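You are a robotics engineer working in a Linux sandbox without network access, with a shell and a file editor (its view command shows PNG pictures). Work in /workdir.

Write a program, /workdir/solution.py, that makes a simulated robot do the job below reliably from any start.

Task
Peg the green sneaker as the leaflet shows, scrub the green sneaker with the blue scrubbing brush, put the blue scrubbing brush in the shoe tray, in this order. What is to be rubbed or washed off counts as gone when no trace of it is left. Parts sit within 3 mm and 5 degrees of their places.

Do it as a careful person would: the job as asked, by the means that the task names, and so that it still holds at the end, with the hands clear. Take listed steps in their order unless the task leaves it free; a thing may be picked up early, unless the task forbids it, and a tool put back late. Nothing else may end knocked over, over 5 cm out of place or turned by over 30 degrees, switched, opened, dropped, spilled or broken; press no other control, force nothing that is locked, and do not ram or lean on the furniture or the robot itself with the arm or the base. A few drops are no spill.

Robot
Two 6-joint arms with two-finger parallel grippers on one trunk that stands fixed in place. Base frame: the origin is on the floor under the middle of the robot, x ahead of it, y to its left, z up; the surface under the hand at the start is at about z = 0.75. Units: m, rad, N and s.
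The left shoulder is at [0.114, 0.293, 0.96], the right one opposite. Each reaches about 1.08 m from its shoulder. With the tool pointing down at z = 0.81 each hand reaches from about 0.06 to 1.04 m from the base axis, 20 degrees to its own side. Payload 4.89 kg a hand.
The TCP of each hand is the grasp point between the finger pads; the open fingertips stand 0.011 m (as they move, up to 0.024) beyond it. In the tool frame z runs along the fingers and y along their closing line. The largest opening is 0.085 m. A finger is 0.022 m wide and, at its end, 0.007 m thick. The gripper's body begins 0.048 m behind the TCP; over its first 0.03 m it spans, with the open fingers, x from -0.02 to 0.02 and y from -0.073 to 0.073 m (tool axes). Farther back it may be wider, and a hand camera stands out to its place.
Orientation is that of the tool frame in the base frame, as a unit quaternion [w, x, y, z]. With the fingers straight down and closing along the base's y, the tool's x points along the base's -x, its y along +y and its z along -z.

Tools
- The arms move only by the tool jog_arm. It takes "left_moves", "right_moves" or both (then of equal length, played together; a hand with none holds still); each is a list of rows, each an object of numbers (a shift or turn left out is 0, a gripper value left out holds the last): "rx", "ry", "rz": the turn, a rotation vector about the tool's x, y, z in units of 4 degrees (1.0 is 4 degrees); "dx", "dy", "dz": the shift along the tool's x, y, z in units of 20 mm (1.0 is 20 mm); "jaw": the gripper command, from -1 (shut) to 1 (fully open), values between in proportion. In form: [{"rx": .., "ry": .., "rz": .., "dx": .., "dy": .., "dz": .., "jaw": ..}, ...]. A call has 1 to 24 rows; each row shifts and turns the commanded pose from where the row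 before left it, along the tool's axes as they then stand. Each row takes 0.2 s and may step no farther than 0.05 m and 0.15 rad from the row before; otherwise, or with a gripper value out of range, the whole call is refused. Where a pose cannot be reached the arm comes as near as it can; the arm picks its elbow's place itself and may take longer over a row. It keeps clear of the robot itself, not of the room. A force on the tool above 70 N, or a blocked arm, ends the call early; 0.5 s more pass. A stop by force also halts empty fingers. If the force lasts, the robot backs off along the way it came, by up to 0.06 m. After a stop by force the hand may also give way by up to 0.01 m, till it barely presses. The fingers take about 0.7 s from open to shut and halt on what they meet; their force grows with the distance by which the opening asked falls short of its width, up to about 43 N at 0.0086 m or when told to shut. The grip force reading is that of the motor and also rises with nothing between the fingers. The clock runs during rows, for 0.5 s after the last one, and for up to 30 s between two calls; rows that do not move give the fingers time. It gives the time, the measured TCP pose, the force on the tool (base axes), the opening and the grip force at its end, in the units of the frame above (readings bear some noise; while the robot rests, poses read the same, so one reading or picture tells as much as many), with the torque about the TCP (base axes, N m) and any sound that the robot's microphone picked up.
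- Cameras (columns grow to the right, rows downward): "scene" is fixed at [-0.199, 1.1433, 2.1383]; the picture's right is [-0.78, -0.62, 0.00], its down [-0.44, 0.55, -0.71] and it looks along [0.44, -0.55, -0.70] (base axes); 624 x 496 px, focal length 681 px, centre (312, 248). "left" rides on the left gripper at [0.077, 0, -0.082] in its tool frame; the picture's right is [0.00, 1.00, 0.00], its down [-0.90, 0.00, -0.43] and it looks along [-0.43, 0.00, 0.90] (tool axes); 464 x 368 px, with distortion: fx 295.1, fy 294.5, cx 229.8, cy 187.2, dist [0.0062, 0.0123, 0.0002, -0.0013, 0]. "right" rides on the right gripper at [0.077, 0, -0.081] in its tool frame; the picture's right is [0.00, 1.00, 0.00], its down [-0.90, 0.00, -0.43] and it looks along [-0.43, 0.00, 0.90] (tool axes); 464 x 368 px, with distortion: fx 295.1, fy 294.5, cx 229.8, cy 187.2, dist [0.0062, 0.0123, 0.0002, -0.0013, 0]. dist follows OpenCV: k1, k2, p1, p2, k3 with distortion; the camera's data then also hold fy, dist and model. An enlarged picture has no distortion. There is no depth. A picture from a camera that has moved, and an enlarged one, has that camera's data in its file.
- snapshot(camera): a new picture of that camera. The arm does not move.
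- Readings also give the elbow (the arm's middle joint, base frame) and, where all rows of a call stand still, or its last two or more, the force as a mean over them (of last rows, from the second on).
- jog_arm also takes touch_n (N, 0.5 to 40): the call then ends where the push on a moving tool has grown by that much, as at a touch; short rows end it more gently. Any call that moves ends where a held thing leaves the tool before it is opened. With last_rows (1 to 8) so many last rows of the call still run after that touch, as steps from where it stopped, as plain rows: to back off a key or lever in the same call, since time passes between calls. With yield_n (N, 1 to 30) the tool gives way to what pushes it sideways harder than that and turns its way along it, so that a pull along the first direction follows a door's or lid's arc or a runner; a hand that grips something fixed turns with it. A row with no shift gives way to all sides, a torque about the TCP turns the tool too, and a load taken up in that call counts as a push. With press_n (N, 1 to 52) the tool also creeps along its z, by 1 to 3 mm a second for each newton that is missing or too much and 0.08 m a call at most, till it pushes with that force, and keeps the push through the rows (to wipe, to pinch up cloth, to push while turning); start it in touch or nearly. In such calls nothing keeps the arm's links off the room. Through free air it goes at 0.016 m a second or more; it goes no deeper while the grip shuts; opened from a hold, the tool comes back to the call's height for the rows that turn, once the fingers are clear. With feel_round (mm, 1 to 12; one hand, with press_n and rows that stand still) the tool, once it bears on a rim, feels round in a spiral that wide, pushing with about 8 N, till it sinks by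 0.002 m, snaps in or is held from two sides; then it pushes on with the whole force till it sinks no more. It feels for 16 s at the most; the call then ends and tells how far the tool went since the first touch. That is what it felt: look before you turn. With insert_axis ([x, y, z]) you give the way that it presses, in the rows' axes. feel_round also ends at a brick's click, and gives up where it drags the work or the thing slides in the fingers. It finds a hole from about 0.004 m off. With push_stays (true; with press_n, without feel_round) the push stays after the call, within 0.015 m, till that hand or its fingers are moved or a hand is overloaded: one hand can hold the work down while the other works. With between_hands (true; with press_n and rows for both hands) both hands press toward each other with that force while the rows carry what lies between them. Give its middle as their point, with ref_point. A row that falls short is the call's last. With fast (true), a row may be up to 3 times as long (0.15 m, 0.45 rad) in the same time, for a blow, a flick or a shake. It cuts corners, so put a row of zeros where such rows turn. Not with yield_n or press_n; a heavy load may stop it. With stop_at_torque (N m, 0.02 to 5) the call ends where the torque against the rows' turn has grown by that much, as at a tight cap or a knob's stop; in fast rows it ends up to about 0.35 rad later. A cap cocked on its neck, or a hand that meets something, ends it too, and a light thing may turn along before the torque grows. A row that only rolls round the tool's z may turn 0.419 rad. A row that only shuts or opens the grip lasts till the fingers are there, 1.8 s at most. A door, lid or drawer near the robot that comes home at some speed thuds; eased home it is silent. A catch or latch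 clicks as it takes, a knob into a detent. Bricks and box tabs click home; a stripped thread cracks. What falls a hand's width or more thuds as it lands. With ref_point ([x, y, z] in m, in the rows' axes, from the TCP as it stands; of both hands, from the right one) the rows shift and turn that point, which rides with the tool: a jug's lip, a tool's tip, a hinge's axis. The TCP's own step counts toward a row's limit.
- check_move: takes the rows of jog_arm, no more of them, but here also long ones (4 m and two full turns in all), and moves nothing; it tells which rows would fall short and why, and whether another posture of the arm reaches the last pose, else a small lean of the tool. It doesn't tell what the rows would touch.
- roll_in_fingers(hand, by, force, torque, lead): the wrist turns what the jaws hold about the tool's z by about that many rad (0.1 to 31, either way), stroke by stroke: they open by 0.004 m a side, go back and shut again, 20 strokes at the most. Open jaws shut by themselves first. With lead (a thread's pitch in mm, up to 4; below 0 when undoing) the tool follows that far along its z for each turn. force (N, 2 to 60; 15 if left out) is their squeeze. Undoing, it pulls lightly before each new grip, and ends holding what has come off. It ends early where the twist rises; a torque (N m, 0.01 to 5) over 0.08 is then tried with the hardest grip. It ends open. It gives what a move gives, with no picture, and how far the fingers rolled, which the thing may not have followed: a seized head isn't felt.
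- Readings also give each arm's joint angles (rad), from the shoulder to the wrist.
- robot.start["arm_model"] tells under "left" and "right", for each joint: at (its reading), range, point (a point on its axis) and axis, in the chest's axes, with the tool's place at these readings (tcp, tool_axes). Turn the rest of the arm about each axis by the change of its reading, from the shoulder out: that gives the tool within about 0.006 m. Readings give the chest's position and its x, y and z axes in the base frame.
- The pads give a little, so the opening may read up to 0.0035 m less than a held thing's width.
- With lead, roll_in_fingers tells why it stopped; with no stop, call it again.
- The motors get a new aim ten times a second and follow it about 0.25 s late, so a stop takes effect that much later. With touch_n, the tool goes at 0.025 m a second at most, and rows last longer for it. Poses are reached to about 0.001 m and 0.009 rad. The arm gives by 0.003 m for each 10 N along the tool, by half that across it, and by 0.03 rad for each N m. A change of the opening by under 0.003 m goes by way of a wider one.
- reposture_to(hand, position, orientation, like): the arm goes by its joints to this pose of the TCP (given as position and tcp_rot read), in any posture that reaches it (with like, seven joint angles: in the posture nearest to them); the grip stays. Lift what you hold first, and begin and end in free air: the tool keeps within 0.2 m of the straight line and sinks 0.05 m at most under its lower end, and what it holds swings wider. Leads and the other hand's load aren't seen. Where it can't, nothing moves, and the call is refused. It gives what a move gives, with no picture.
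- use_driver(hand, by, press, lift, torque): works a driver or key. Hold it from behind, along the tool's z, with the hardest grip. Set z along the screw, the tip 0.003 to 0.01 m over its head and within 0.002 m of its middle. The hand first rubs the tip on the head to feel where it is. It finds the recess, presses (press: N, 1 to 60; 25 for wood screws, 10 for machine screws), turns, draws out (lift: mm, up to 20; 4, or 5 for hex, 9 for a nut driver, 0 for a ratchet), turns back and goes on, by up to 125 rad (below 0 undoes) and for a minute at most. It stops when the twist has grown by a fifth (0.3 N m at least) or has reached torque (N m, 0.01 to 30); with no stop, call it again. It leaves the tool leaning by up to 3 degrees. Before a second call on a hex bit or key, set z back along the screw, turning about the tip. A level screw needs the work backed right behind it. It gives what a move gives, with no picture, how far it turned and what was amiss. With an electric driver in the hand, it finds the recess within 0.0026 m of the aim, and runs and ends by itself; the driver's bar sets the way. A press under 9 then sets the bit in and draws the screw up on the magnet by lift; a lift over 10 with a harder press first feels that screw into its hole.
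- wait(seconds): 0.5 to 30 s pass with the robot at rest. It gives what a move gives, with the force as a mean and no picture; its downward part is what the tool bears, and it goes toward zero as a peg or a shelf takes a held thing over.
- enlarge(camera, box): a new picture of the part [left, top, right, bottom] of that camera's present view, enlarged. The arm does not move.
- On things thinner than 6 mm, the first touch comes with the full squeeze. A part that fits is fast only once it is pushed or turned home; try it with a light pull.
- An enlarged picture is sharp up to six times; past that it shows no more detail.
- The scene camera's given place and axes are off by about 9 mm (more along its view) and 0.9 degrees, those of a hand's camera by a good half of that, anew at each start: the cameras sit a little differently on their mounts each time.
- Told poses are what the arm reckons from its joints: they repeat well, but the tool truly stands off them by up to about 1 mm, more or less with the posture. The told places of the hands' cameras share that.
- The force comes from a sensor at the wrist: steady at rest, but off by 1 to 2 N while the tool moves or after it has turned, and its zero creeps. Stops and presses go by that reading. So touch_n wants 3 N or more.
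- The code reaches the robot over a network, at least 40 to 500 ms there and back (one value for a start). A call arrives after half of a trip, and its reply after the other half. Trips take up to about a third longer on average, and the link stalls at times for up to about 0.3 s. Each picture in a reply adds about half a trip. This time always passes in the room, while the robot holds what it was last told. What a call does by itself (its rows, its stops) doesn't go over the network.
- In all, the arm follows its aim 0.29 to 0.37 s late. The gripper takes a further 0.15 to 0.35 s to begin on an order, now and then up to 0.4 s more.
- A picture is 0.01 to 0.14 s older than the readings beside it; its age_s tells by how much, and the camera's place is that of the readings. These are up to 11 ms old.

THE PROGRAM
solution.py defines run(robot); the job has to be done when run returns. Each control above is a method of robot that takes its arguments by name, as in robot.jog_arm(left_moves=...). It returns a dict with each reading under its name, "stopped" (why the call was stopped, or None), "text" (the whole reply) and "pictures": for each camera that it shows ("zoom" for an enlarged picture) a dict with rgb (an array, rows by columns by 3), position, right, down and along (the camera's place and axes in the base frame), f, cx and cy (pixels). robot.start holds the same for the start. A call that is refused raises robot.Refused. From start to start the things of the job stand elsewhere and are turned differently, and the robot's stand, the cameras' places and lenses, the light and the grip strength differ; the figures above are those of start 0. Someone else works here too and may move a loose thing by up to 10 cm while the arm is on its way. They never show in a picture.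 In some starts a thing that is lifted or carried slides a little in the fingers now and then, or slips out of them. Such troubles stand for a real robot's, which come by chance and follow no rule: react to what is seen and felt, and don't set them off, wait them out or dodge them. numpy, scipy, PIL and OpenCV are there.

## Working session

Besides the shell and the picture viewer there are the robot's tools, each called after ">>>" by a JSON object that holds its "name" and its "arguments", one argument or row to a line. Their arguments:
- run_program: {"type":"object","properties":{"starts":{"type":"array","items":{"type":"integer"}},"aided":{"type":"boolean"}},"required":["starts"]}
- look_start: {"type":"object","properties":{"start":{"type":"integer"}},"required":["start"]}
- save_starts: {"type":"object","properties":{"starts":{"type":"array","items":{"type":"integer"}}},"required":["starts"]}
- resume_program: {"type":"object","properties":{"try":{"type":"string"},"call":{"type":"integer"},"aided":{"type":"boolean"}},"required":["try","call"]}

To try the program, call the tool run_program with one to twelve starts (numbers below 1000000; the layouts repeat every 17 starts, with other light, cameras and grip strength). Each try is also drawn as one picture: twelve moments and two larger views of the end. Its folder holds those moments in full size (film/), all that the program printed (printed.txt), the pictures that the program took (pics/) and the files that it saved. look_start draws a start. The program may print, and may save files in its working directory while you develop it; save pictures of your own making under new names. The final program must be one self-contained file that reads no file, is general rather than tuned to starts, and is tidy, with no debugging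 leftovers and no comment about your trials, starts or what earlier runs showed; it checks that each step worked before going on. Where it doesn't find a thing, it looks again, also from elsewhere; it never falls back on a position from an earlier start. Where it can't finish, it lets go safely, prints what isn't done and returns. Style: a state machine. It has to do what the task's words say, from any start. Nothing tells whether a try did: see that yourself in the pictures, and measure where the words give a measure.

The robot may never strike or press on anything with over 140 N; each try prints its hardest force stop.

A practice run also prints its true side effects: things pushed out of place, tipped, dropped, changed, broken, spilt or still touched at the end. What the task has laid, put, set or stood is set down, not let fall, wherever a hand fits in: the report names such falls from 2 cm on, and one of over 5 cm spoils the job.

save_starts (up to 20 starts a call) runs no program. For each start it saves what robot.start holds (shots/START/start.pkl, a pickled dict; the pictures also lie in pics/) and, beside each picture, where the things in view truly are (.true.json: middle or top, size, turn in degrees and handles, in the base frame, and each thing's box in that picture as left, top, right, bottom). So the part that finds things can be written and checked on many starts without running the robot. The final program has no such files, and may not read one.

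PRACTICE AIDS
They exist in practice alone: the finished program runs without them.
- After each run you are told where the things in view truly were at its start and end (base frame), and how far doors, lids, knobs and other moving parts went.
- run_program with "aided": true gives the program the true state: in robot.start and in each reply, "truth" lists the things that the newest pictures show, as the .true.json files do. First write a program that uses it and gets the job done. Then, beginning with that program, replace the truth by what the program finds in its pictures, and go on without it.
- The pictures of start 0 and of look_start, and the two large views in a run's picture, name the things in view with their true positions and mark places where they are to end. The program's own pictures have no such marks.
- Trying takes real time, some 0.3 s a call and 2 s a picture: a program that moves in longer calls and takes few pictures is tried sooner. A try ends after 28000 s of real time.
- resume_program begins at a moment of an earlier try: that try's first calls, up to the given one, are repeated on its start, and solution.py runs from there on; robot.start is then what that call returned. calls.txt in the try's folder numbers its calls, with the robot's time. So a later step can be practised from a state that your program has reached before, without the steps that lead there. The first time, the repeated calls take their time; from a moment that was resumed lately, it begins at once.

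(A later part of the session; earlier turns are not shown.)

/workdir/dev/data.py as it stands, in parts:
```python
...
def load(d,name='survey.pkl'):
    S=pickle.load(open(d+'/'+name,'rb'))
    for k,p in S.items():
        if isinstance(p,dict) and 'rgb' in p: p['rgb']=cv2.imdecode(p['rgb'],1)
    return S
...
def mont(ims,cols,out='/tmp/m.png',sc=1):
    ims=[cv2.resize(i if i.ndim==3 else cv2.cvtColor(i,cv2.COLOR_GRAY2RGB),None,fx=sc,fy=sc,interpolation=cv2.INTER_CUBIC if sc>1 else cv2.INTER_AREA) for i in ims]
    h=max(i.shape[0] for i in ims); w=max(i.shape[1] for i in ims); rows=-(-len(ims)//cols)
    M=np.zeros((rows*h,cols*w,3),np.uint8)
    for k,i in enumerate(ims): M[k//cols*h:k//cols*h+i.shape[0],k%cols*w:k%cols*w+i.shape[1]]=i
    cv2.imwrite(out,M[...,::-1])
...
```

View /tmp/m.png

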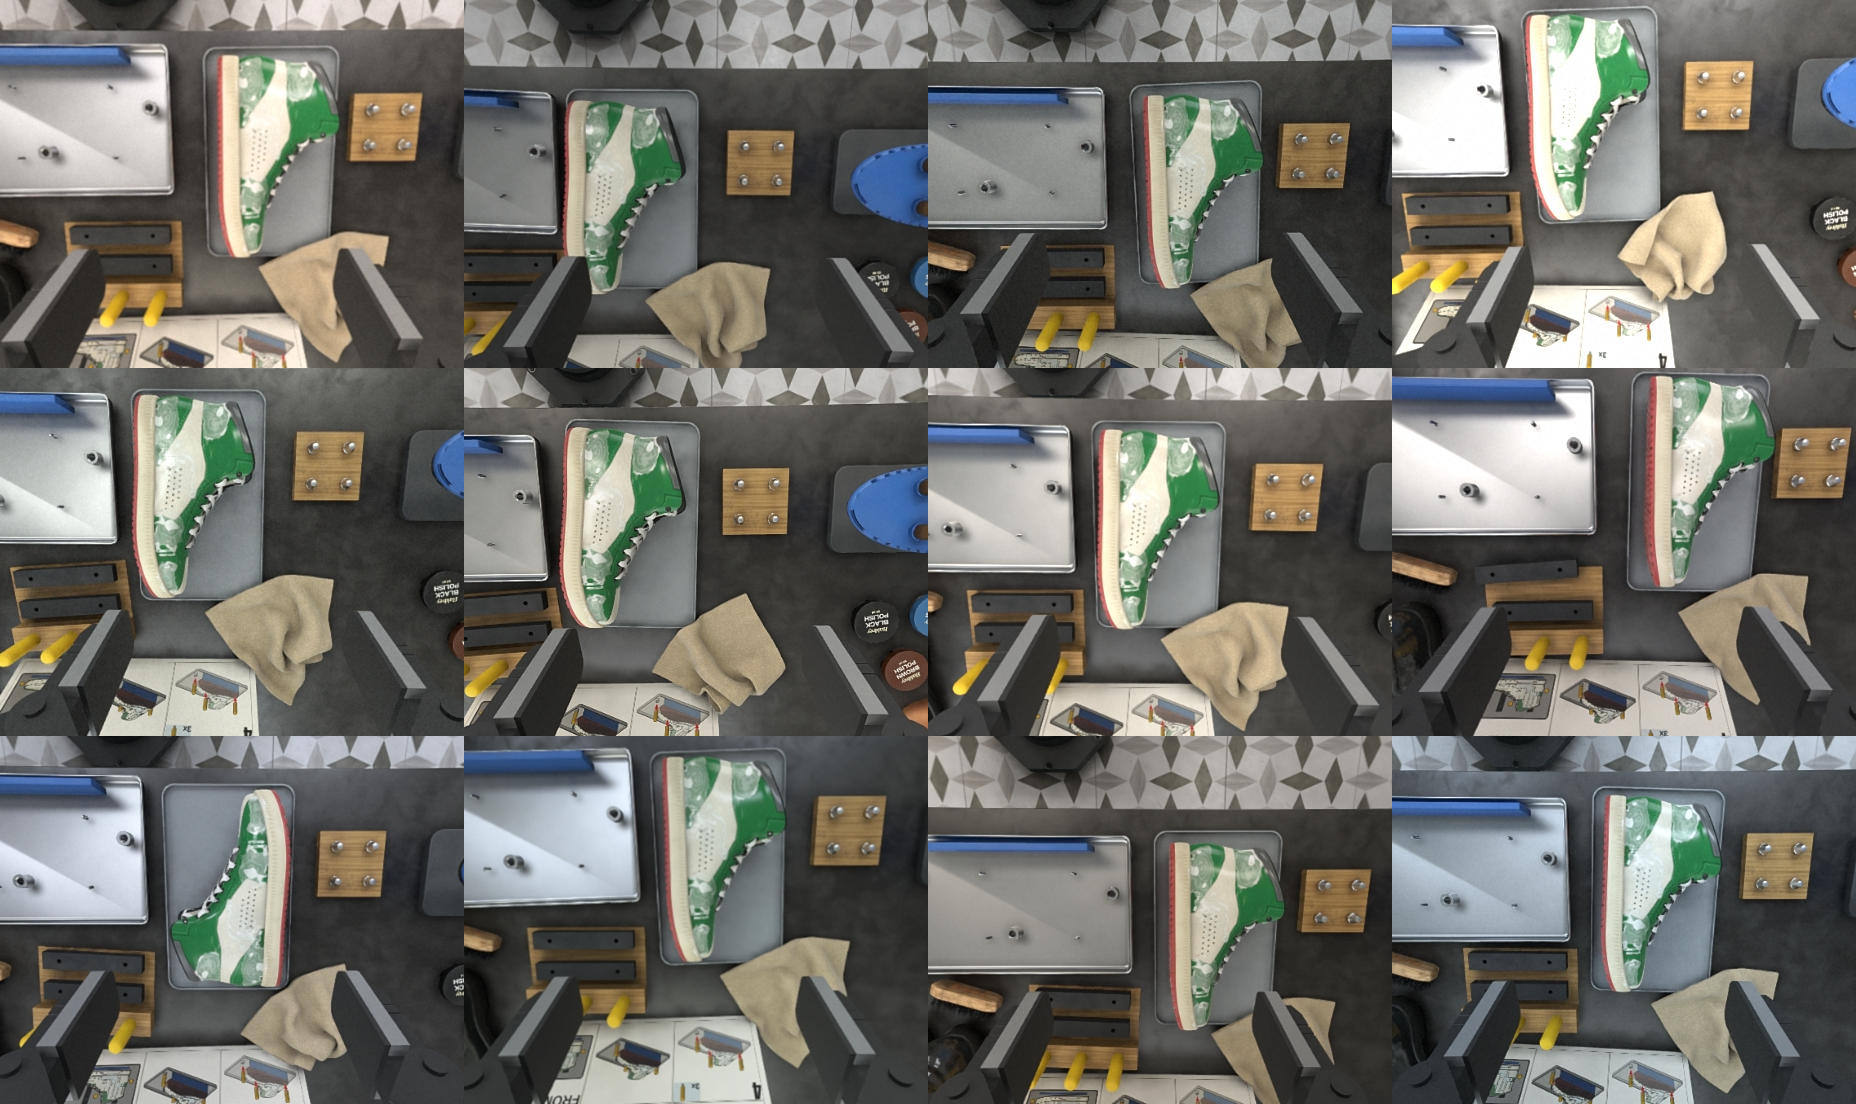

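View /tmp/m3.png

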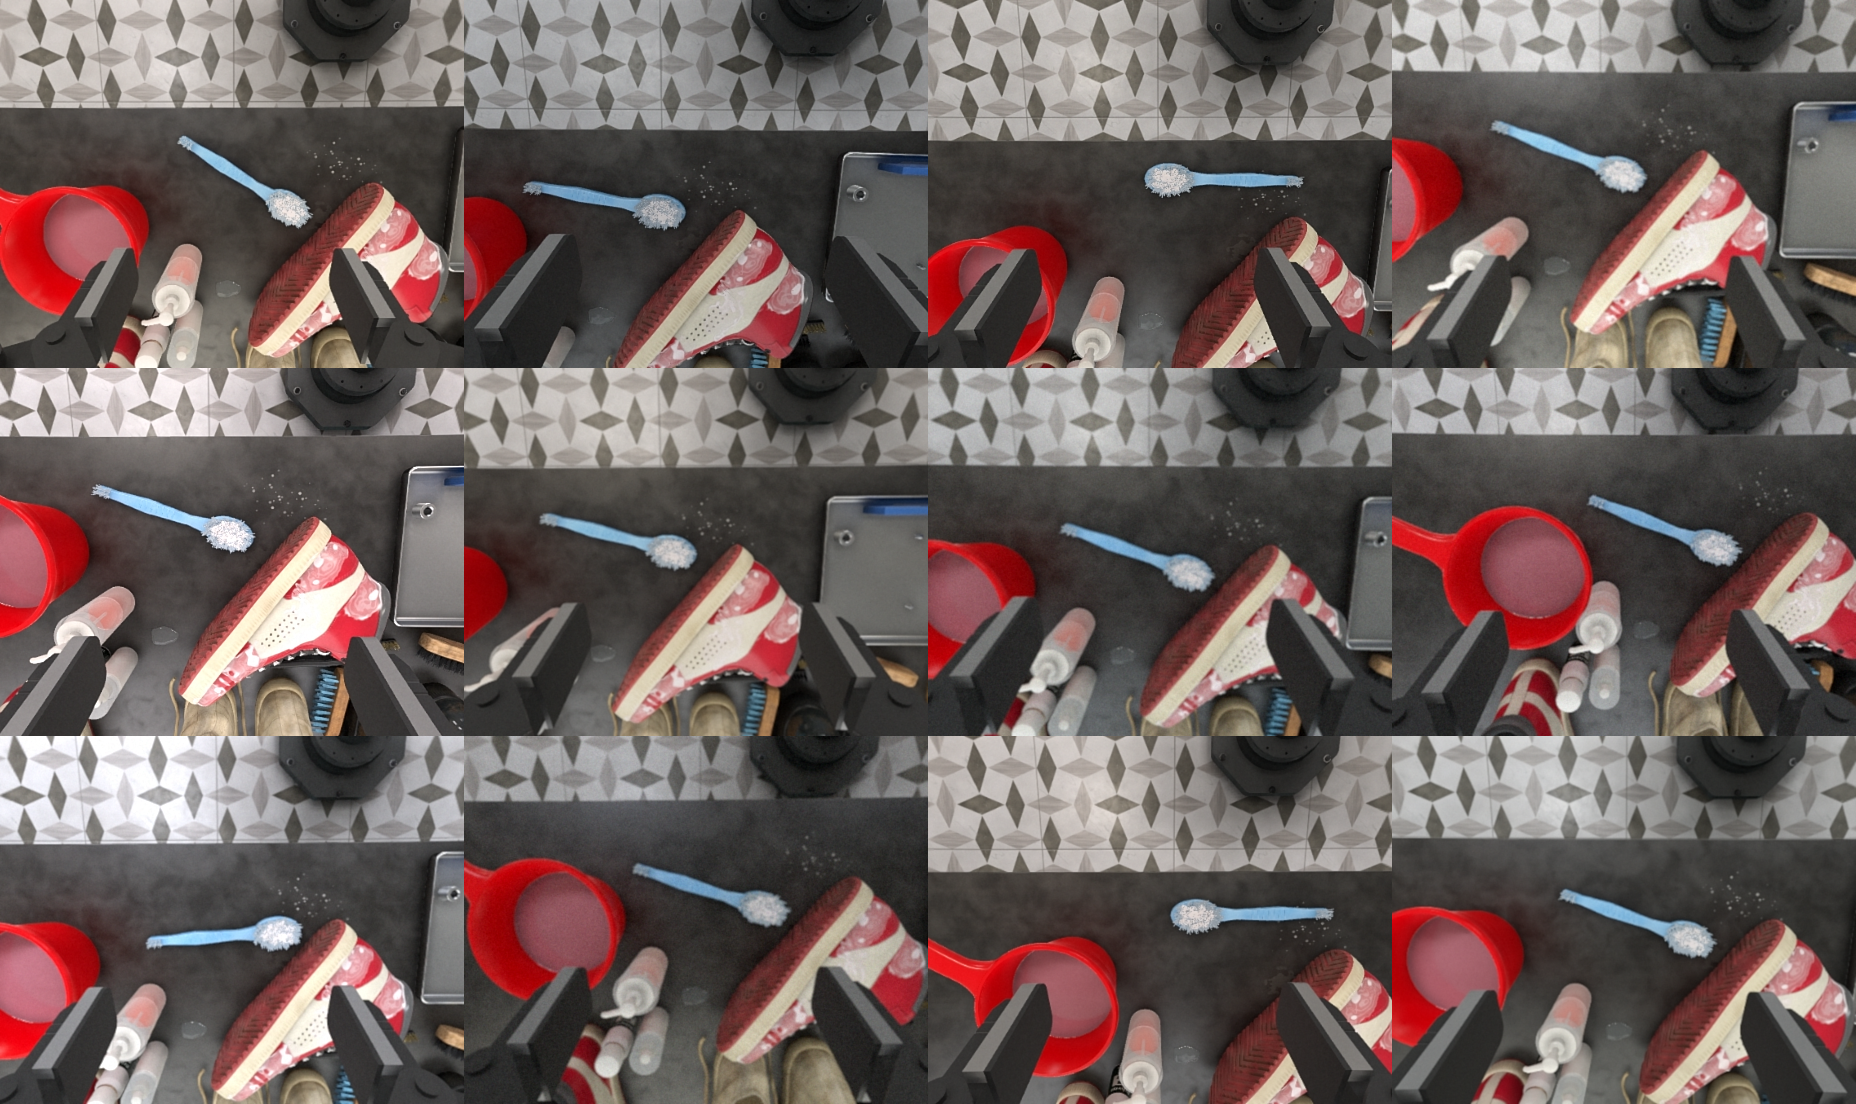

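```bash
cd /workdir/runs; for r in 006 009 010; do echo "=== $r"; sed -n '/^def run/,$p' ${r}_start0/solution.py; done; cat 006_start0/printed.txt | cut -c1-200 | head -70
```

```text
=== 006
def run(robot):
    x=X(robot); h='left'
    x.go('right',[0.45,-0.35,1.1])
    T=[0.789,0.208,0.86]; R=down(-85)
    x.go(h,T,R,jaw=jawv(0.044))
    for i in range(4): x.go(h,T,R)
    for i in range(2):
        x.jog(h,[{}]); print(x.last['left_position'])
    for i in range(4):
        x.jog(h,[dict(dx=0.02)]); print(x.last['left_position'])
    x.go(h,T,R); look(x,h,'a0')
    x.go(h,[0.789,0.208,0.7815],R,step=0.02); rest(x,h); look(x,h,'a1'); grip(x,h,0.0); rest(x,h)
    x.go(h,[0.789,0.208,0.84],R,step=0.02); rest(x,h); look(x,h,'a2','rest bar')
    R=down(0)
    x.go(h,[0.6155,0.063,0.85],R); x.go(h,[0.6155,0.063,0.80],R,step=0.02); x.go(h,[0.6155,0.063,0.80],R); rest(x,h);look(x,h,'a3','rest bar')
    r=x.go(h,[0.6155,0.063,0.775],R,step=0.004,touch_n=5); print(r['text'][:200]); rest(x,h)
    grip(x,h,0.045); x.go(h,[0.6155,0.063,0.86],R,step=0.03); look(x,h,'a4','rest bar')
    # far bar, between the pegs
    R=down(-85); c=np.array([0.842,0.213,0])+0.0325*np.array([-np.sin(np.radians(5)),np.cos(np.radians(5)),0])
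    x.go(h,c+[0,0,0.9],R,jaw=jawv(0.042)); x.go(h,c+[0,0,0.88],R); look(x,h,'a5')
    x.go(h,c+[0,0,0.7815],R,step=0.01,touch_n=5); rest(x,h); p=look(x,'scene','a6','holding peg'); x.zoom('scene',boxat(p,c+[0,0,0.81],120),'a6'); grip(x,h,0.0); rest(x,h)
    x.go(h,c+[0,0,0.88],R,step=0.02); rest(x,h); look(x,h,'a7','rest bar')
    R=down(0); c=np.array([0.6155-0.0325,0.2155,0])
    x.go(h,c+[0,0,0.88],R); x.go(h,c+[0,0,0.80],R,step=0.02); x.go(h,c+[0,0,0.80],R); rest(x,h)
    r=x.go(h,c+[0,0,0.775],R,step=0.004,touch_n=5); rest(x,h)
    grip(x,h,0.045); x.go(h,[0.6,0.14,0.95],R,step=0.03); look(x,h,'a8','rest bar')
=== 009
def run(robot):
    x=X(robot); h='left'; G='green sneaker'
    import io,contextlib
    def T(n=G):
        r=robot.snapshot(camera='left'); t=truth(r)[n][0]; return t['centre'],t['yaw'],t['tilt'],t['foot_top_z']
    with contextlib.redirect_stdout(io.StringIO()):
        gx,gy=0.080,-0.045
        c=np.array([0.66+gx,0.446+gy,0]); R=Rot.from_euler('x',3,degrees=True).as_matrix()@down(-4)
        x.go(h,c+[0,0,0.95],R,jaw=1.); x.go(h,c+[0,0,0.835],R,step=0.02)
        x.go(h,c+[0,0,0.805],R,step=0.005,touch_n=3); z0=x.pose(h)[0][2]
        x.go(h,c+[0,0,z0+0.002],R); grip(x,h,0)
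        x.go(h,c+[0,0,z0+0.085],R,step=0.015); t1=T()
        R=Rot.from_euler('z',-90,degrees=True).as_matrix()@R; c=np.array([0.615-0.003+gy,0.115-gx,0])
        x.go(h,c+[0,0,z0+0.085],R,step=0.025,ang=0.1); t2=T()
        c[:2]+=np.array([0.612,0.115])-t2[0][:2]
        x.go(h,c+[0,0,z0+0.04],R,step=0.02)
        x.go(h,c+[0,0,z0+0.01],R,step=0.005,touch_n=4); z1=x.pose(h)[0][2]; t3=T()
        grip(x,h,0.085); x.go(h,c+[0,0,0.95],R,step=0.02); t4=T()
    print(z0,z1,t1,t2,t3,t4)
    for k,(peg,sock,y0,y1,pit) in enumerate([((0.889,0.283),(0.559,-0.051),-85,-90,0),((0.895,0.218),(0.660,0.1102),-85,-135,0),((0.901,0.153),(0.5918,0.2797),-60,-90,20)]):
      with contextlib.redirect_stdout(io.StringIO()):
        R=down(y0+(90 if k==1 else 0),pit); z=0.848
        x.go(h,[*peg,0.96],R,jaw=jawv(0.04)); x.go(h,[*peg,0.90],R); look(x,h,'p%d0'%k); x.go(h,[*peg,z],R,step=0.02); grip(x,h,0); g=x.last['left_finger_gap']
        x.go(h,[*peg,z+0.04],R,step=0.015); F=x.last['left_contact_force']; x.go(h,[*peg,0.99],R); look(x,h,'p%d1'%k)
        R=down(y1,pit); x.go(h,[*sock,0.99],R); x.go(h,[*sock,z+0.03],R,step=0.03); look(x,h,'p%d2'%k)
        x.go(h,[*sock,z-0.012],R,step=0.005,touch_n=5); p=x.pose(h)[0]; rest(x,h); F2=x.last['left_contact_force']
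        grip(x,h,0.032); x.go(h,[*sock,0.96],R,step=0.03)
      print(k,g,F,p,F2)
    x.go(h,[0.6,0.115,1.03],down(0,-10)); p=look(x,h,'p30'); x.zoom(h,boxat(p,[0.6,0.20,0.85],170),'p31'); x.zoom(h,boxat(p,[0.6,0.05,0.85],170),'p32')
=== 010
def run(robot):
    x=X(robot); B='blue scrubbing brush'
    a=np.radians(-106); e=np.array([np.cos(a),np.sin(a),0]); o=np.array([0.575,-0.393,0]); s0=0.02
    c=o+s0*e; R=down(74); h='right'
    x.go(h,c+[0,0,0.9],R,jaw=jawv(0.045)); x.go(h,c+[0,0,0.81],R); look(x,h,'q0'); x.go(h,c+[0,0,0.765],R,step=0.005,touch_n=3); z0=x.pose(h)[0][2]
    x.go(h,c+[0,0,z0+0.003],R); grip(x,h,0); x.go(h,c+[0,0,0.85],R,step=0.02); look(x,h,'q1',B); zg=z0+0.003
    x.go(h,c+[0,0,1.0],R); x.go(h,[0.53,-0.35,1.04],down(0)); RR=rx(110)@down(0); P=np.array([0.53,-0.33,1.04]); x.go(h,P,RR)
    RL=rx(-70)@down(0)
    back=P+RR@np.array([-(s0+0.078),0,zg-0.75])
    h='left'; x.go(h,[0.6,0.0,1.1],down(0),jaw=jawv(0.07))
    x.go(h,back-0.13*RL[:,2],RL); look(x,h,'q2',B); look(x,'scene','q3')
    x.go(h,back-0.05*RL[:,2],RL); x.go(h,back-0.012*RL[:,2],RL,step=0.01,touch_n=4); look(x,h,'q4'); grip(x,h,0); print(x.last['right_contact_force'])
    grip(x,'right',0.05); x.go('right',P-0.07*RR[:,2],RR); look(x,'right','q5',B); look(x,h,'q6')
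    x.go(h,[0.6,-0.05,1.03],down(0)); x.go('right',[0.5,-0.35,1.08],down(0));
    x.go(h,[0.58,0.21,0.95],down(0)); look(x,h,'q7',B)
go right [ 0.45 -0.35  1.1 ] err [-1.1 -0.1 -0.2] [ 0.34 -0.11  0.  ] F [-0.2, 0.0, 0.1] M [-0.01, -0.04, 0.0] gap 0.0851 0.0 t 2.1 []
go left [0.789 0.208 0.86 ] err [-0.6 -0.1 -1. ] [-0.01  0.16 -0.22] F [2.1, 1.7, -0.3] M [-0.19, 0.33, -0.02] gap 0.0445 0.1 t 5.3 []
go left [0.789 0.208 0.86 ] err [0.7 0.1 0.9] [0.   0.   0.27] F [1.7, 1.2, -0.2] M [-0.12, 0.28, -0.03] gap 0.0445 0.1 t 6.3 []
go left [0.789 0.208 0.86 ] err [-0.8  0.  -0.5] [-0.01  0.16 -0.06] F [1.9, 1.7, -0.5] M [-0.18, 0.32, -0.03] gap 0.0445 0.1 t 7.2 []
go left [0.789 0.208 0.86 ] err [ 0.8 -0.4 -0.6] [-0.01  0.16 -0.06] F [1.7, 1.5, -0.4] M [-0.15, 0.29, -0.03] gap 0.0445 0.1 t 8.1 []
go left [0.789 0.208 0.86 ] err [-0.1  0.8  0.7] [-0.05 -0.73 -0.06] F [1.8, 1.1, -0.5] M [-0.1, 0.3, -0.03] gap 0.0445 0.1 t 9.0 []
[0.7888, 0.2087, 0.8604]
[0.7888, 0.2087, 0.8604]
[0.7888, 0.2088, 0.8604]
[0.7883, 0.2095, 0.8607]
[0.7883, 0.2095, 0.8606]
[0.7883, 0.2095, 0.8606]
go left [0.789 0.208 0.86 ] err [-0.2  0.6  0.4] [-0.01  0.16 -0.06] F [2.1, 1.6, -0.2] M [-0.16, 0.34, -0.03] gap 0.0445 0.0 t 15.5 []
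go left [0.789  0.208  0.7815] err [ 1.  -0.3  0.3] [ 0.    0.   -0.06] F [1.7, 1.4, -0.3] M [-0.13, 0.27, -0.03] gap 0.0445 0.0 t 17.2 []
rest [0.7901, 0.2077, 0.7815] F [1.7, 1.0, 0.0] M [-0.09, 0.28, -0.02] gap 0.0445 0.0
grip 0.0 gap 0.03 42.1 F [1.9, 1.2, -0.3] [-0.25, 0.3, -0.04] 20.0
rest [0.7901, 0.2077, 0.7815] F [2.2, 1.2, -0.2] M [-0.18, 0.34, -0.04] gap 0.03 42.9
go left [0.789 0.208 0.84 ] err [-0.6  0.1 -0.5] [-0.08  0.08  0.11] F [2.0, 1.5, -1.6] M [-0.15, 0.32, -0.04] gap 0.03 43.0 t 22.4 []
rest [0.7882, 0.2078, 0.8396] F [2.0, 1.6, -1.6] M [-0.18, 0.33, -0.03] gap 0.03 42.4
  TRUTH [([0.788, 0.208, 0.821], 5.0, 0), ([0.843, 0.213, 0.763], 5.0, 0)]
go left [0.6155 0.063  0.85  ] err [ 0.1  0.4 -1.2] [ 0.23 -0.11 -0.34] F [0.0, -0.2, -1.2] M [0.02, 0.01, 0.0] gap 0.03 42.7 t 26.6 []
go left [0.6155 0.063  0.8   ] err [ 0.1 -0.7 -0.1] [0.11 0.11 0.23] F [0.2, 0.1, -0.8] M [-0.01, 0.03, 0.02] gap 0.03 43.3 t 27.9 []
go left [0.6155 0.063  0.8   ] err [-0.8  0.2 -0.4] [0.11 0.11 0.23] F [0.1, 0.0, -0.8] M [0.01, 0.0, 0.01] gap 0.03 42.6 t 28.8 []
rest [0.6147, 0.0632, 0.7996] F [-0.3, 0.0, -0.6] M [0.0, -0.06, 0.02] gap 0.03 43.1
  TRUTH [([0.614, 0.063, 0.781], 90.0, 0), ([0.843, 0.213, 0.763], 5.0, 0)]
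STOP stopped in row 7 (left hand): the force on the tool changed by as much as was asked; the commanded pose now lies on the row's line, as far along as the tool got
go left [0.6155 0.063  0.775 ] err [0.3 0.7 7.1] [-0.34 -0.34 -0.34] F [-0.1, -0.1, -1.3] M [0.02, -0.01, 0.0] gap 0.03 42.9 t 32.2 []
t: 32.2
left_position: [0.6158, 0.0637, 0.7821]
left_tcp_rot: [0.003, 0.003, 1.0, -0.003]
left_contact_force: [-0.1, -0.1, -1.3]
left_moment: [0.02, -0.01, 0.0]
left_finger_gap: 0.03
left_grip_force: 
rest [0.6157, 0.0637, 0.782] F [0.1, -0.2, -1.8] M [0.03, 0.03, -0.02] gap 0.03 42.3
grip 0.045 gap 0.0451 0.0 F [-0.2, 0.1, -0.2] [0.0, -0.01, -0.01] 34.6
go left [0.6155 0.063  0.86  ] err [ 0.  -0.5  0.5] [0.   0.11 0.23] F [-0.2, 0.1, -0.9] M [-0.02, -0.02, -0.02] gap 0.0451 0.0 t 35.9 []
  TRUTH [([0.615, 0.064, 0.763], 90.0, 0), ([0.843, 0.213, 0.763], 5.0, 0)]
go left [0.8392 0.2454 0.9   ] err [ 0.4 -0.1  0.6] [ 0.33 -0.15 -0.22] F [1.5, 0.8, -1.0] M [-0.05, 0.26, -0.03] gap 0.042 0.0 t 39.0 []
go left [0.8392 0.2454 0.88  ] err [-0.6 -0.2  0.4] [-0.24 -0.09  0.27] F [1.9, 1.0, -0.3] M [-0.09, 0.31, -0.02] gap 0.042 0.1 t 39.9 []
STOP stopped in row 10 (left hand): the force on the tool changed by as much as was asked; the commanded pose now lies on the row's line, as far along as the tool got
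go left [0.8392 0.2454 0.7815] err [ 0.7  0.  10.5] [-0.31 -0.34 -0.06] F [0.1, -0.1, 0.0] M [-0.02, 0.0, -0.01] gap 0.042 0.3 t 44.7 []
rest [0.8398, 0.2455, 0.7921] F [-0.3, 0.3, 0.5] M [-0.03, -0.04, -0.01] gap 0.042 0.1
  TRUTH [([0.888, 0.283, 0.802], -85.0, 0), ([0.894, 0.218, 0.802], -85.0, 0), ([0.9, 0.153, 0.802], -85.0, 0)]
grip 0.0 gap 0.03 42.9 F [0.1, 0.8, 3.3] [0.28, 0.03, -0.01] 48.0
rest [0.8396, 0.245, 0.793] F [0.0, 0.5, 3.2] M [0.19, 0.01, -0.03] gap 0.03 42.5
go left [0.8392 0.2454 0.88  ] err [-0.5  0.6 -1.1] [-0.18  0.32 -0.06] F [0.8, 0.3, -1.8] M [-0.02, 0.11, -0.02] gap 0.03 42.6 t 50.9 []
rest [0.8388, 0.246, 0.8788] F [0.3, 0.2, -1.7] M [-0.01, 0.04, -0.02] gap 0.03 42.7
  TRUTH [([0.615, 0.064, 0.763], 90.0, 0), ([0.842, 0.214, 0.849], 5.0, 0)]
go left [0.583  0.2155 0.88  ] err [-0.  -0.6 -0.5] [-0.34  0.11  0.23] F [-1.3, -1.3, -1.3] M [0.12, -0.2, 0.01] gap 0.03 42.4 t 55.1 []
go left [0.583  0.2155 0.8   ] err [0.3 0.  0.4] [ 0.   -0.46  0.  ] F [-2.1, -2.1, -0.2] M [0.14, -0.31, -0.04] gap 0.03 42.6 t 56.7 []
go left [0.583  0.2155 0.8   ] err [ 0.4 -0.1  0.2] [ 0.34 -0.11 -0.11] F [-1.7, -1.9, -0.7] M [0.12, -0.32, -0.03] gap 0.03 43.3 t 57.7 []
rest [0.5834, 0.2154, 0.7999] F [-1.7, -1.6, -0.6] M [0.1, -0.29, -0.02] gap 0.03 42.5
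STOP stopped in row 4 (left hand): the force on the tool changed by as much as was asked; the commanded pose now lies on the row's line, as far along as the tool got
go left [0.583  0.2155 0.775 ] err [ 0.1 -0.3 18. ] [0.11 0.34 0.  ] F [-0.9, -0.2, 0.1] M [0.04, -0.1, 0.01] gap 0.03 43.2 t 60.2 []
rest [0.5831, 0.2152, 0.793] F [0.3, 0.0, -0.1] M [0.0, 0.0, 0.01] gap 0.03 42.8
grip 0.045 gap 0.0451 0.1 F [0.1, 0.0, 0.1] [0.0, 0.02, -0.02] 62.6
go left [0.6  0.14 0.95] err [-0.8  0.2  0.6] [-0.23 -0.23  0.  ] F [-0.4, -0.1, -0.4] M [-0.01, -0.03, -0.01] gap 0.0451 0.0 t 64.5 []
  TRUTH [([0.615, 0.064, 0.763], 90.0, 0), ([0.615, 0.215, 0.763], 90.0, 0)]
```

```bash
cd /workdir/dev; python -c "
from geo import *
from data import *
import glob
f=sorted(glob.glob('../runs/006_start0/a?.png'))+sorted(glob.glob('../runs/009_start0/p[01]?.png'))+['../runs/010_start0/q%d.png'%i for i in (1,3,5,6,7)]
ims=[cv2.resize(cv2.imread(x)[...,::-1],(371,294)) for x in f]
mont(ims,5,'/tmp/m4.png')
"
```

```text
(no output)
```

View /tmp/m4.png

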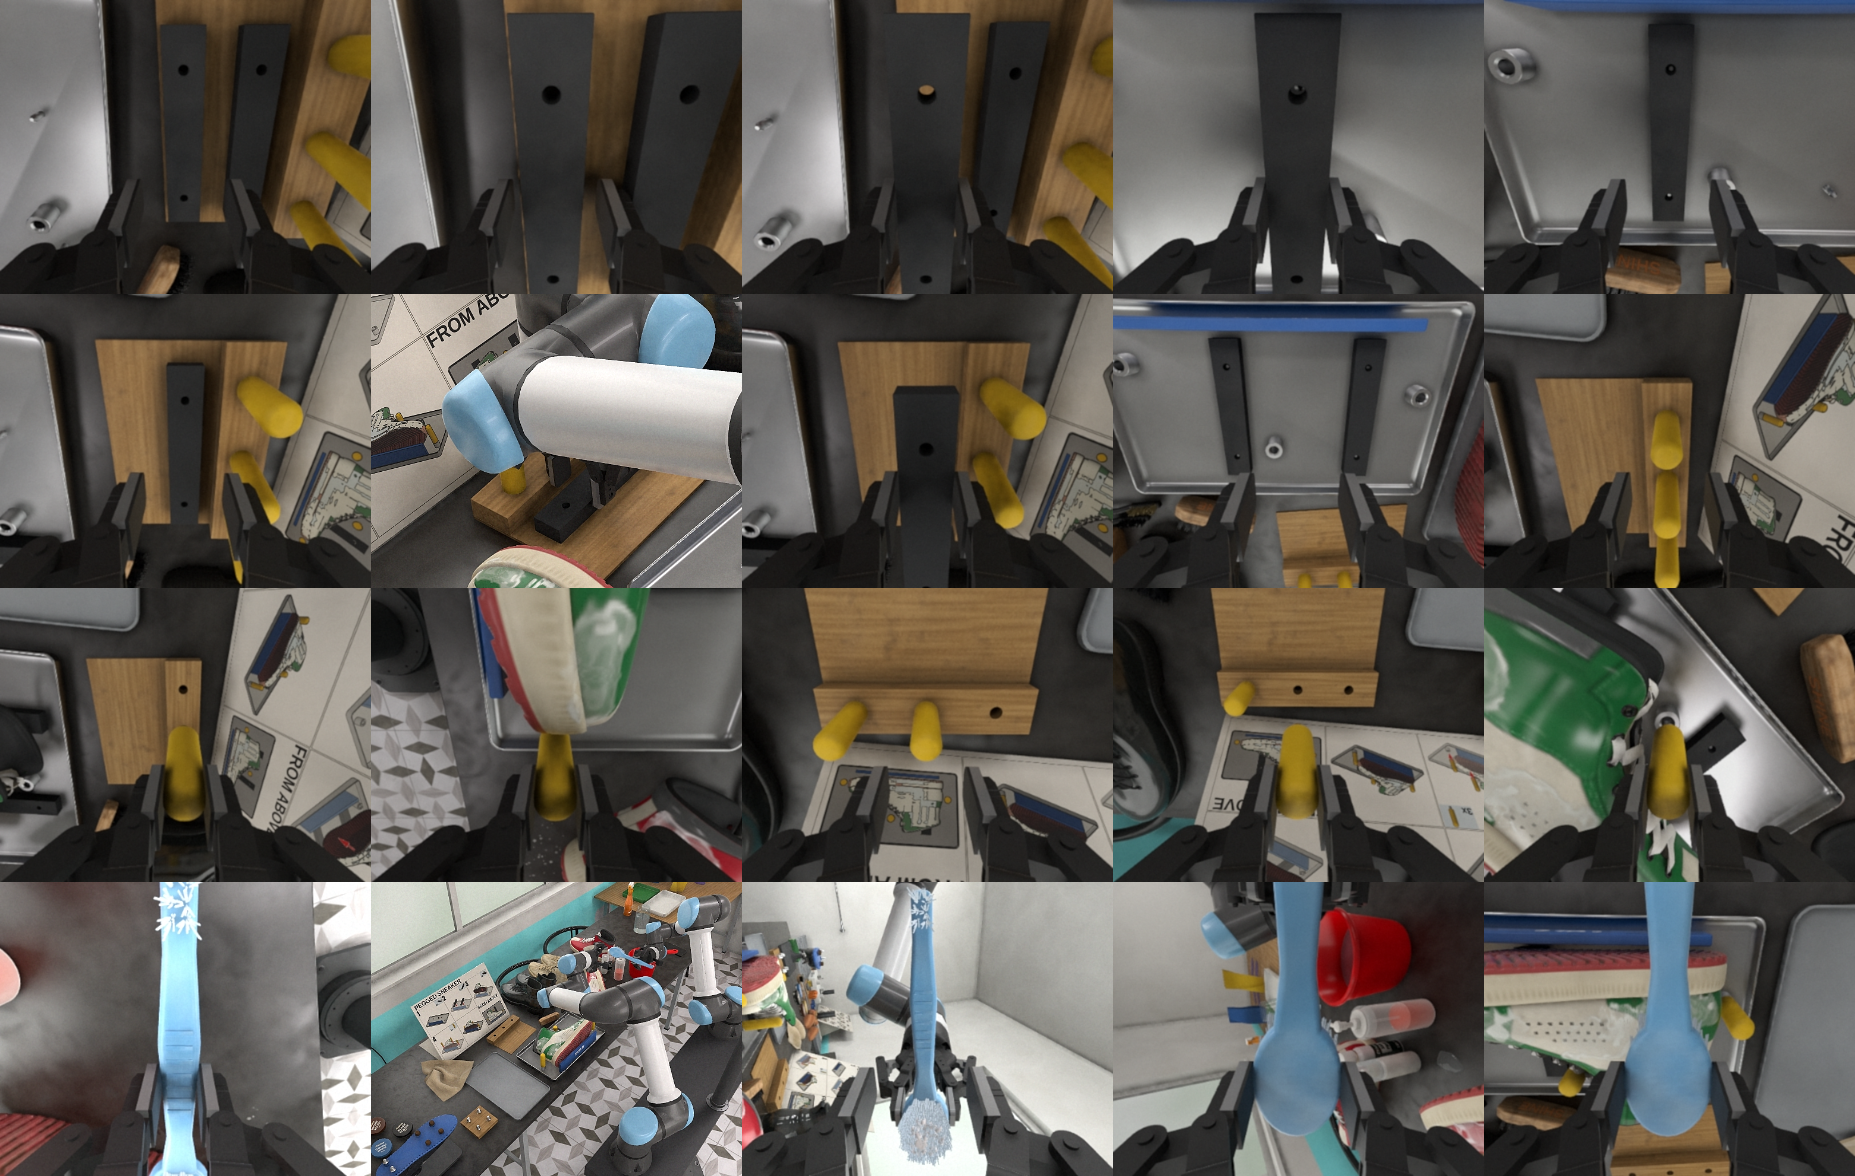

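```bash
cd /workdir/dev; cat t11.py; python t11.py; python - <<'E'
import pickle
st=pickle.load(open('/workdir/shots/0/start.pkl','rb'))
print({k:v for k,v in st['pictures']['left'].items() if k!='rgb'})
print({k:v for k,v in st['pictures']['right'].items() if k!='rgb'})
print(st['arm_model']['left'])
for i in (1,2,3):
    st=pickle.load(open('/workdir/shots/%d/start.pkl'%i,'rb'))
    print({k:v for k,v in st['pictures']['left'].items() if k!='rgb'}, st['left_position'], st['left_tcp_rot'], st['chest position'],st['chest axes'])
E
grep -l check_move ../runs/*/calls.txt
```

```text
from data import *
d=np.load('shoe2.npz'); Z,T=d['Z'],d['T']; T=cv2.resize(T,None,fx=1.5,fy=1.5); s=6
Z2=cv2.resize(Z,T.shape[1::-1],interpolation=cv2.INTER_CUBIC)
q=np.floor(Z2/5); e=(q!=np.roll(q,1,0))|(q!=np.roll(q,1,1)); T[e]=(255,0,255)
for x in range(-150,155,10):
    for y in range(-80,90,10):
        u,v=(x+155)*s,(90-y)*s; cv2.circle(T,(u,v),2,(0,0,255),-1); cv2.putText(T,'%d'%round(Z[90-y,x+155]-754),(u+3,v-3),0,0.42,(0,0,0))
    cv2.putText(T,str(x),((x+155)*s-12,14),0,0.5,(255,255,0))
for y in range(-80,90,10): cv2.putText(T,str(y),(0,(90-y)*s+4),0,0.5,(255,255,0))
cv2.imwrite('/tmp/m.png',T[...,::-1])
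{'position': array([0.4031, 0.4531, 1.2336]), 'right': array([-9.e-04,  1.e+00, -7.e-04]), 'down': array([0.903 , 0.0011, 0.4296]), 'along': array([ 4.296e-01, -2.000e-04, -9.030e-01]), 'f': 295.1, 'cx': 229.8, 'cy': 187.2, 'fy': 294.5, 'dist': array([ 0.0062,  0.0123,  0.0002, -0.0013,  0.    ]), 'model': 'radial', 'age_s': 0.04}
{'position': array([ 0.3951, -0.051 ,  1.2067]), 'right': array([-1.e-04,  1.e+00, -6.e-04]), 'down': array([9.024e-01, 4.000e-04, 4.308e-01]), 'along': array([ 4.308e-01, -5.000e-04, -9.024e-01]), 'f': 295.1, 'cx': 229.8, 'cy': 187.2, 'fy': 294.5, 'dist': array([ 0.0062,  0.0123,  0.0002, -0.0013,  0.    ]), 'model': 'radial', 'age_s': 0.022}
{'at': [-0.40247, -0.21817, 0.0, 1.74236, 1.52367, 1.57097, -0.4023], 'range': [[-2.96706, 2.96706], [-1.65806, 1.95477], [0.0, 0.0], [0.03491, 2.86234], [-1.15192, 4.76475], [-2.96706, 2.96706], [-3.05433, 3.05433]], 'point': [[0.06, 0.42, 0.0], [0.1141, 0.293, 0.0], [0.1141, 0.293, 0.0], [-0.0219, 0.3775, 0.4149], [0.3384, 0.5309, 0.4332], [0.3881, 0.4141, 0.4332], [0.4801, 0.4532, 0.3332]], 'axis': [[0.0, 0.0, -1.0], [-0.3917, 0.9201, 0.0], [0.0, 0.0, 0.0], [-0.3917, 0.9201, 0.0], [0.3917, -0.9201, 0.0], [0.9201, 0.3917, -0.0005], [0.0005, 0.0001, 1.0]], 'slides': [False, False, False, False, False, False, False], 'tcp': [0.48, 0.4532, 0.1911], 'tool_axes': [[-1.0, -0.0001, 0.0005], [-0.0001, 1.0, -0.0001], [-0.0005, -0.0001, -1.0]]}
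{'position': array([0.4398, 0.5851, 1.2059]), 'right': array([3.e-04, 1.e+00, 8.e-04]), 'down': array([ 9.027e-01, -5.000e-04,  4.304e-01]), 'along': array([ 4.304e-01,  6.000e-04, -9.027e-01]), 'f': 295.1, 'cx': 229.8, 'cy': 187.2, 'fy': 294.5, 'dist': array([ 0.0062,  0.0123,  0.0002, -0.0013,  0.    ]), 'model': 'radial', 'age_s': 0.118} [0.5165, 0.5846, 1.1237] [0.0, 0.0, 1.0, 0.0] [-0.0001, 0.0002, 0.9601] [[1.0, 0.0, 0.0], [0.0, 1.0, 0.0], [0.0, 0.0, 1.0]]
{'position': array([0.494 , 0.3812, 1.211 ]), 'right': array([ 9.e-04,  1.e+00, -1.e-04]), 'down': array([ 9.020e-01, -7.000e-04,  4.318e-01]), 'along': array([ 4.318e-01, -5.000e-04, -9.020e-01]), 'f': 295.1, 'cx': 229.8, 'cy': 187.2, 'fy': 294.5, 'dist': array([ 0.0062,  0.0123,  0.0002, -0.0013,  0.    ]), 'model': 'radial', 'age_s': 0.082} [0.5706, 0.3807, 1.129] [0.0, 0.0, 1.0, 0.0] [-0.0001, 0.0, 0.9601] [[1.0, -0.0002, 0.0], [0.0002, 1.0, 0.0], [0.0, 0.0, 1.0]]
{'position': array([0.3947, 0.4287, 1.2424]), 'right': array([1.1e-03, 1.0e+00, 2.0e-04]), 'down': array([ 0.9038, -0.0011,  0.428 ]), 'along': array([ 4.280e-01, -3.000e-04, -9.038e-01]), 'f': 295.1, 'cx': 229.8, 'cy': 187.2, 'fy': 294.5, 'dist': array([ 0.0062,  0.0123,  0.0002, -0.0013,  0.    ]), 'model': 'radial', 'age_s': 0.049} [0.4712, 0.4289, 1.1597] [-0.002, 0.001, 1.0, 0.0] [0.0, 0.0001, 0.96] [[1.0, 0.0, 0.0], [0.0, 1.0, 0.0], [0.0, 0.0, 1.0]]
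```

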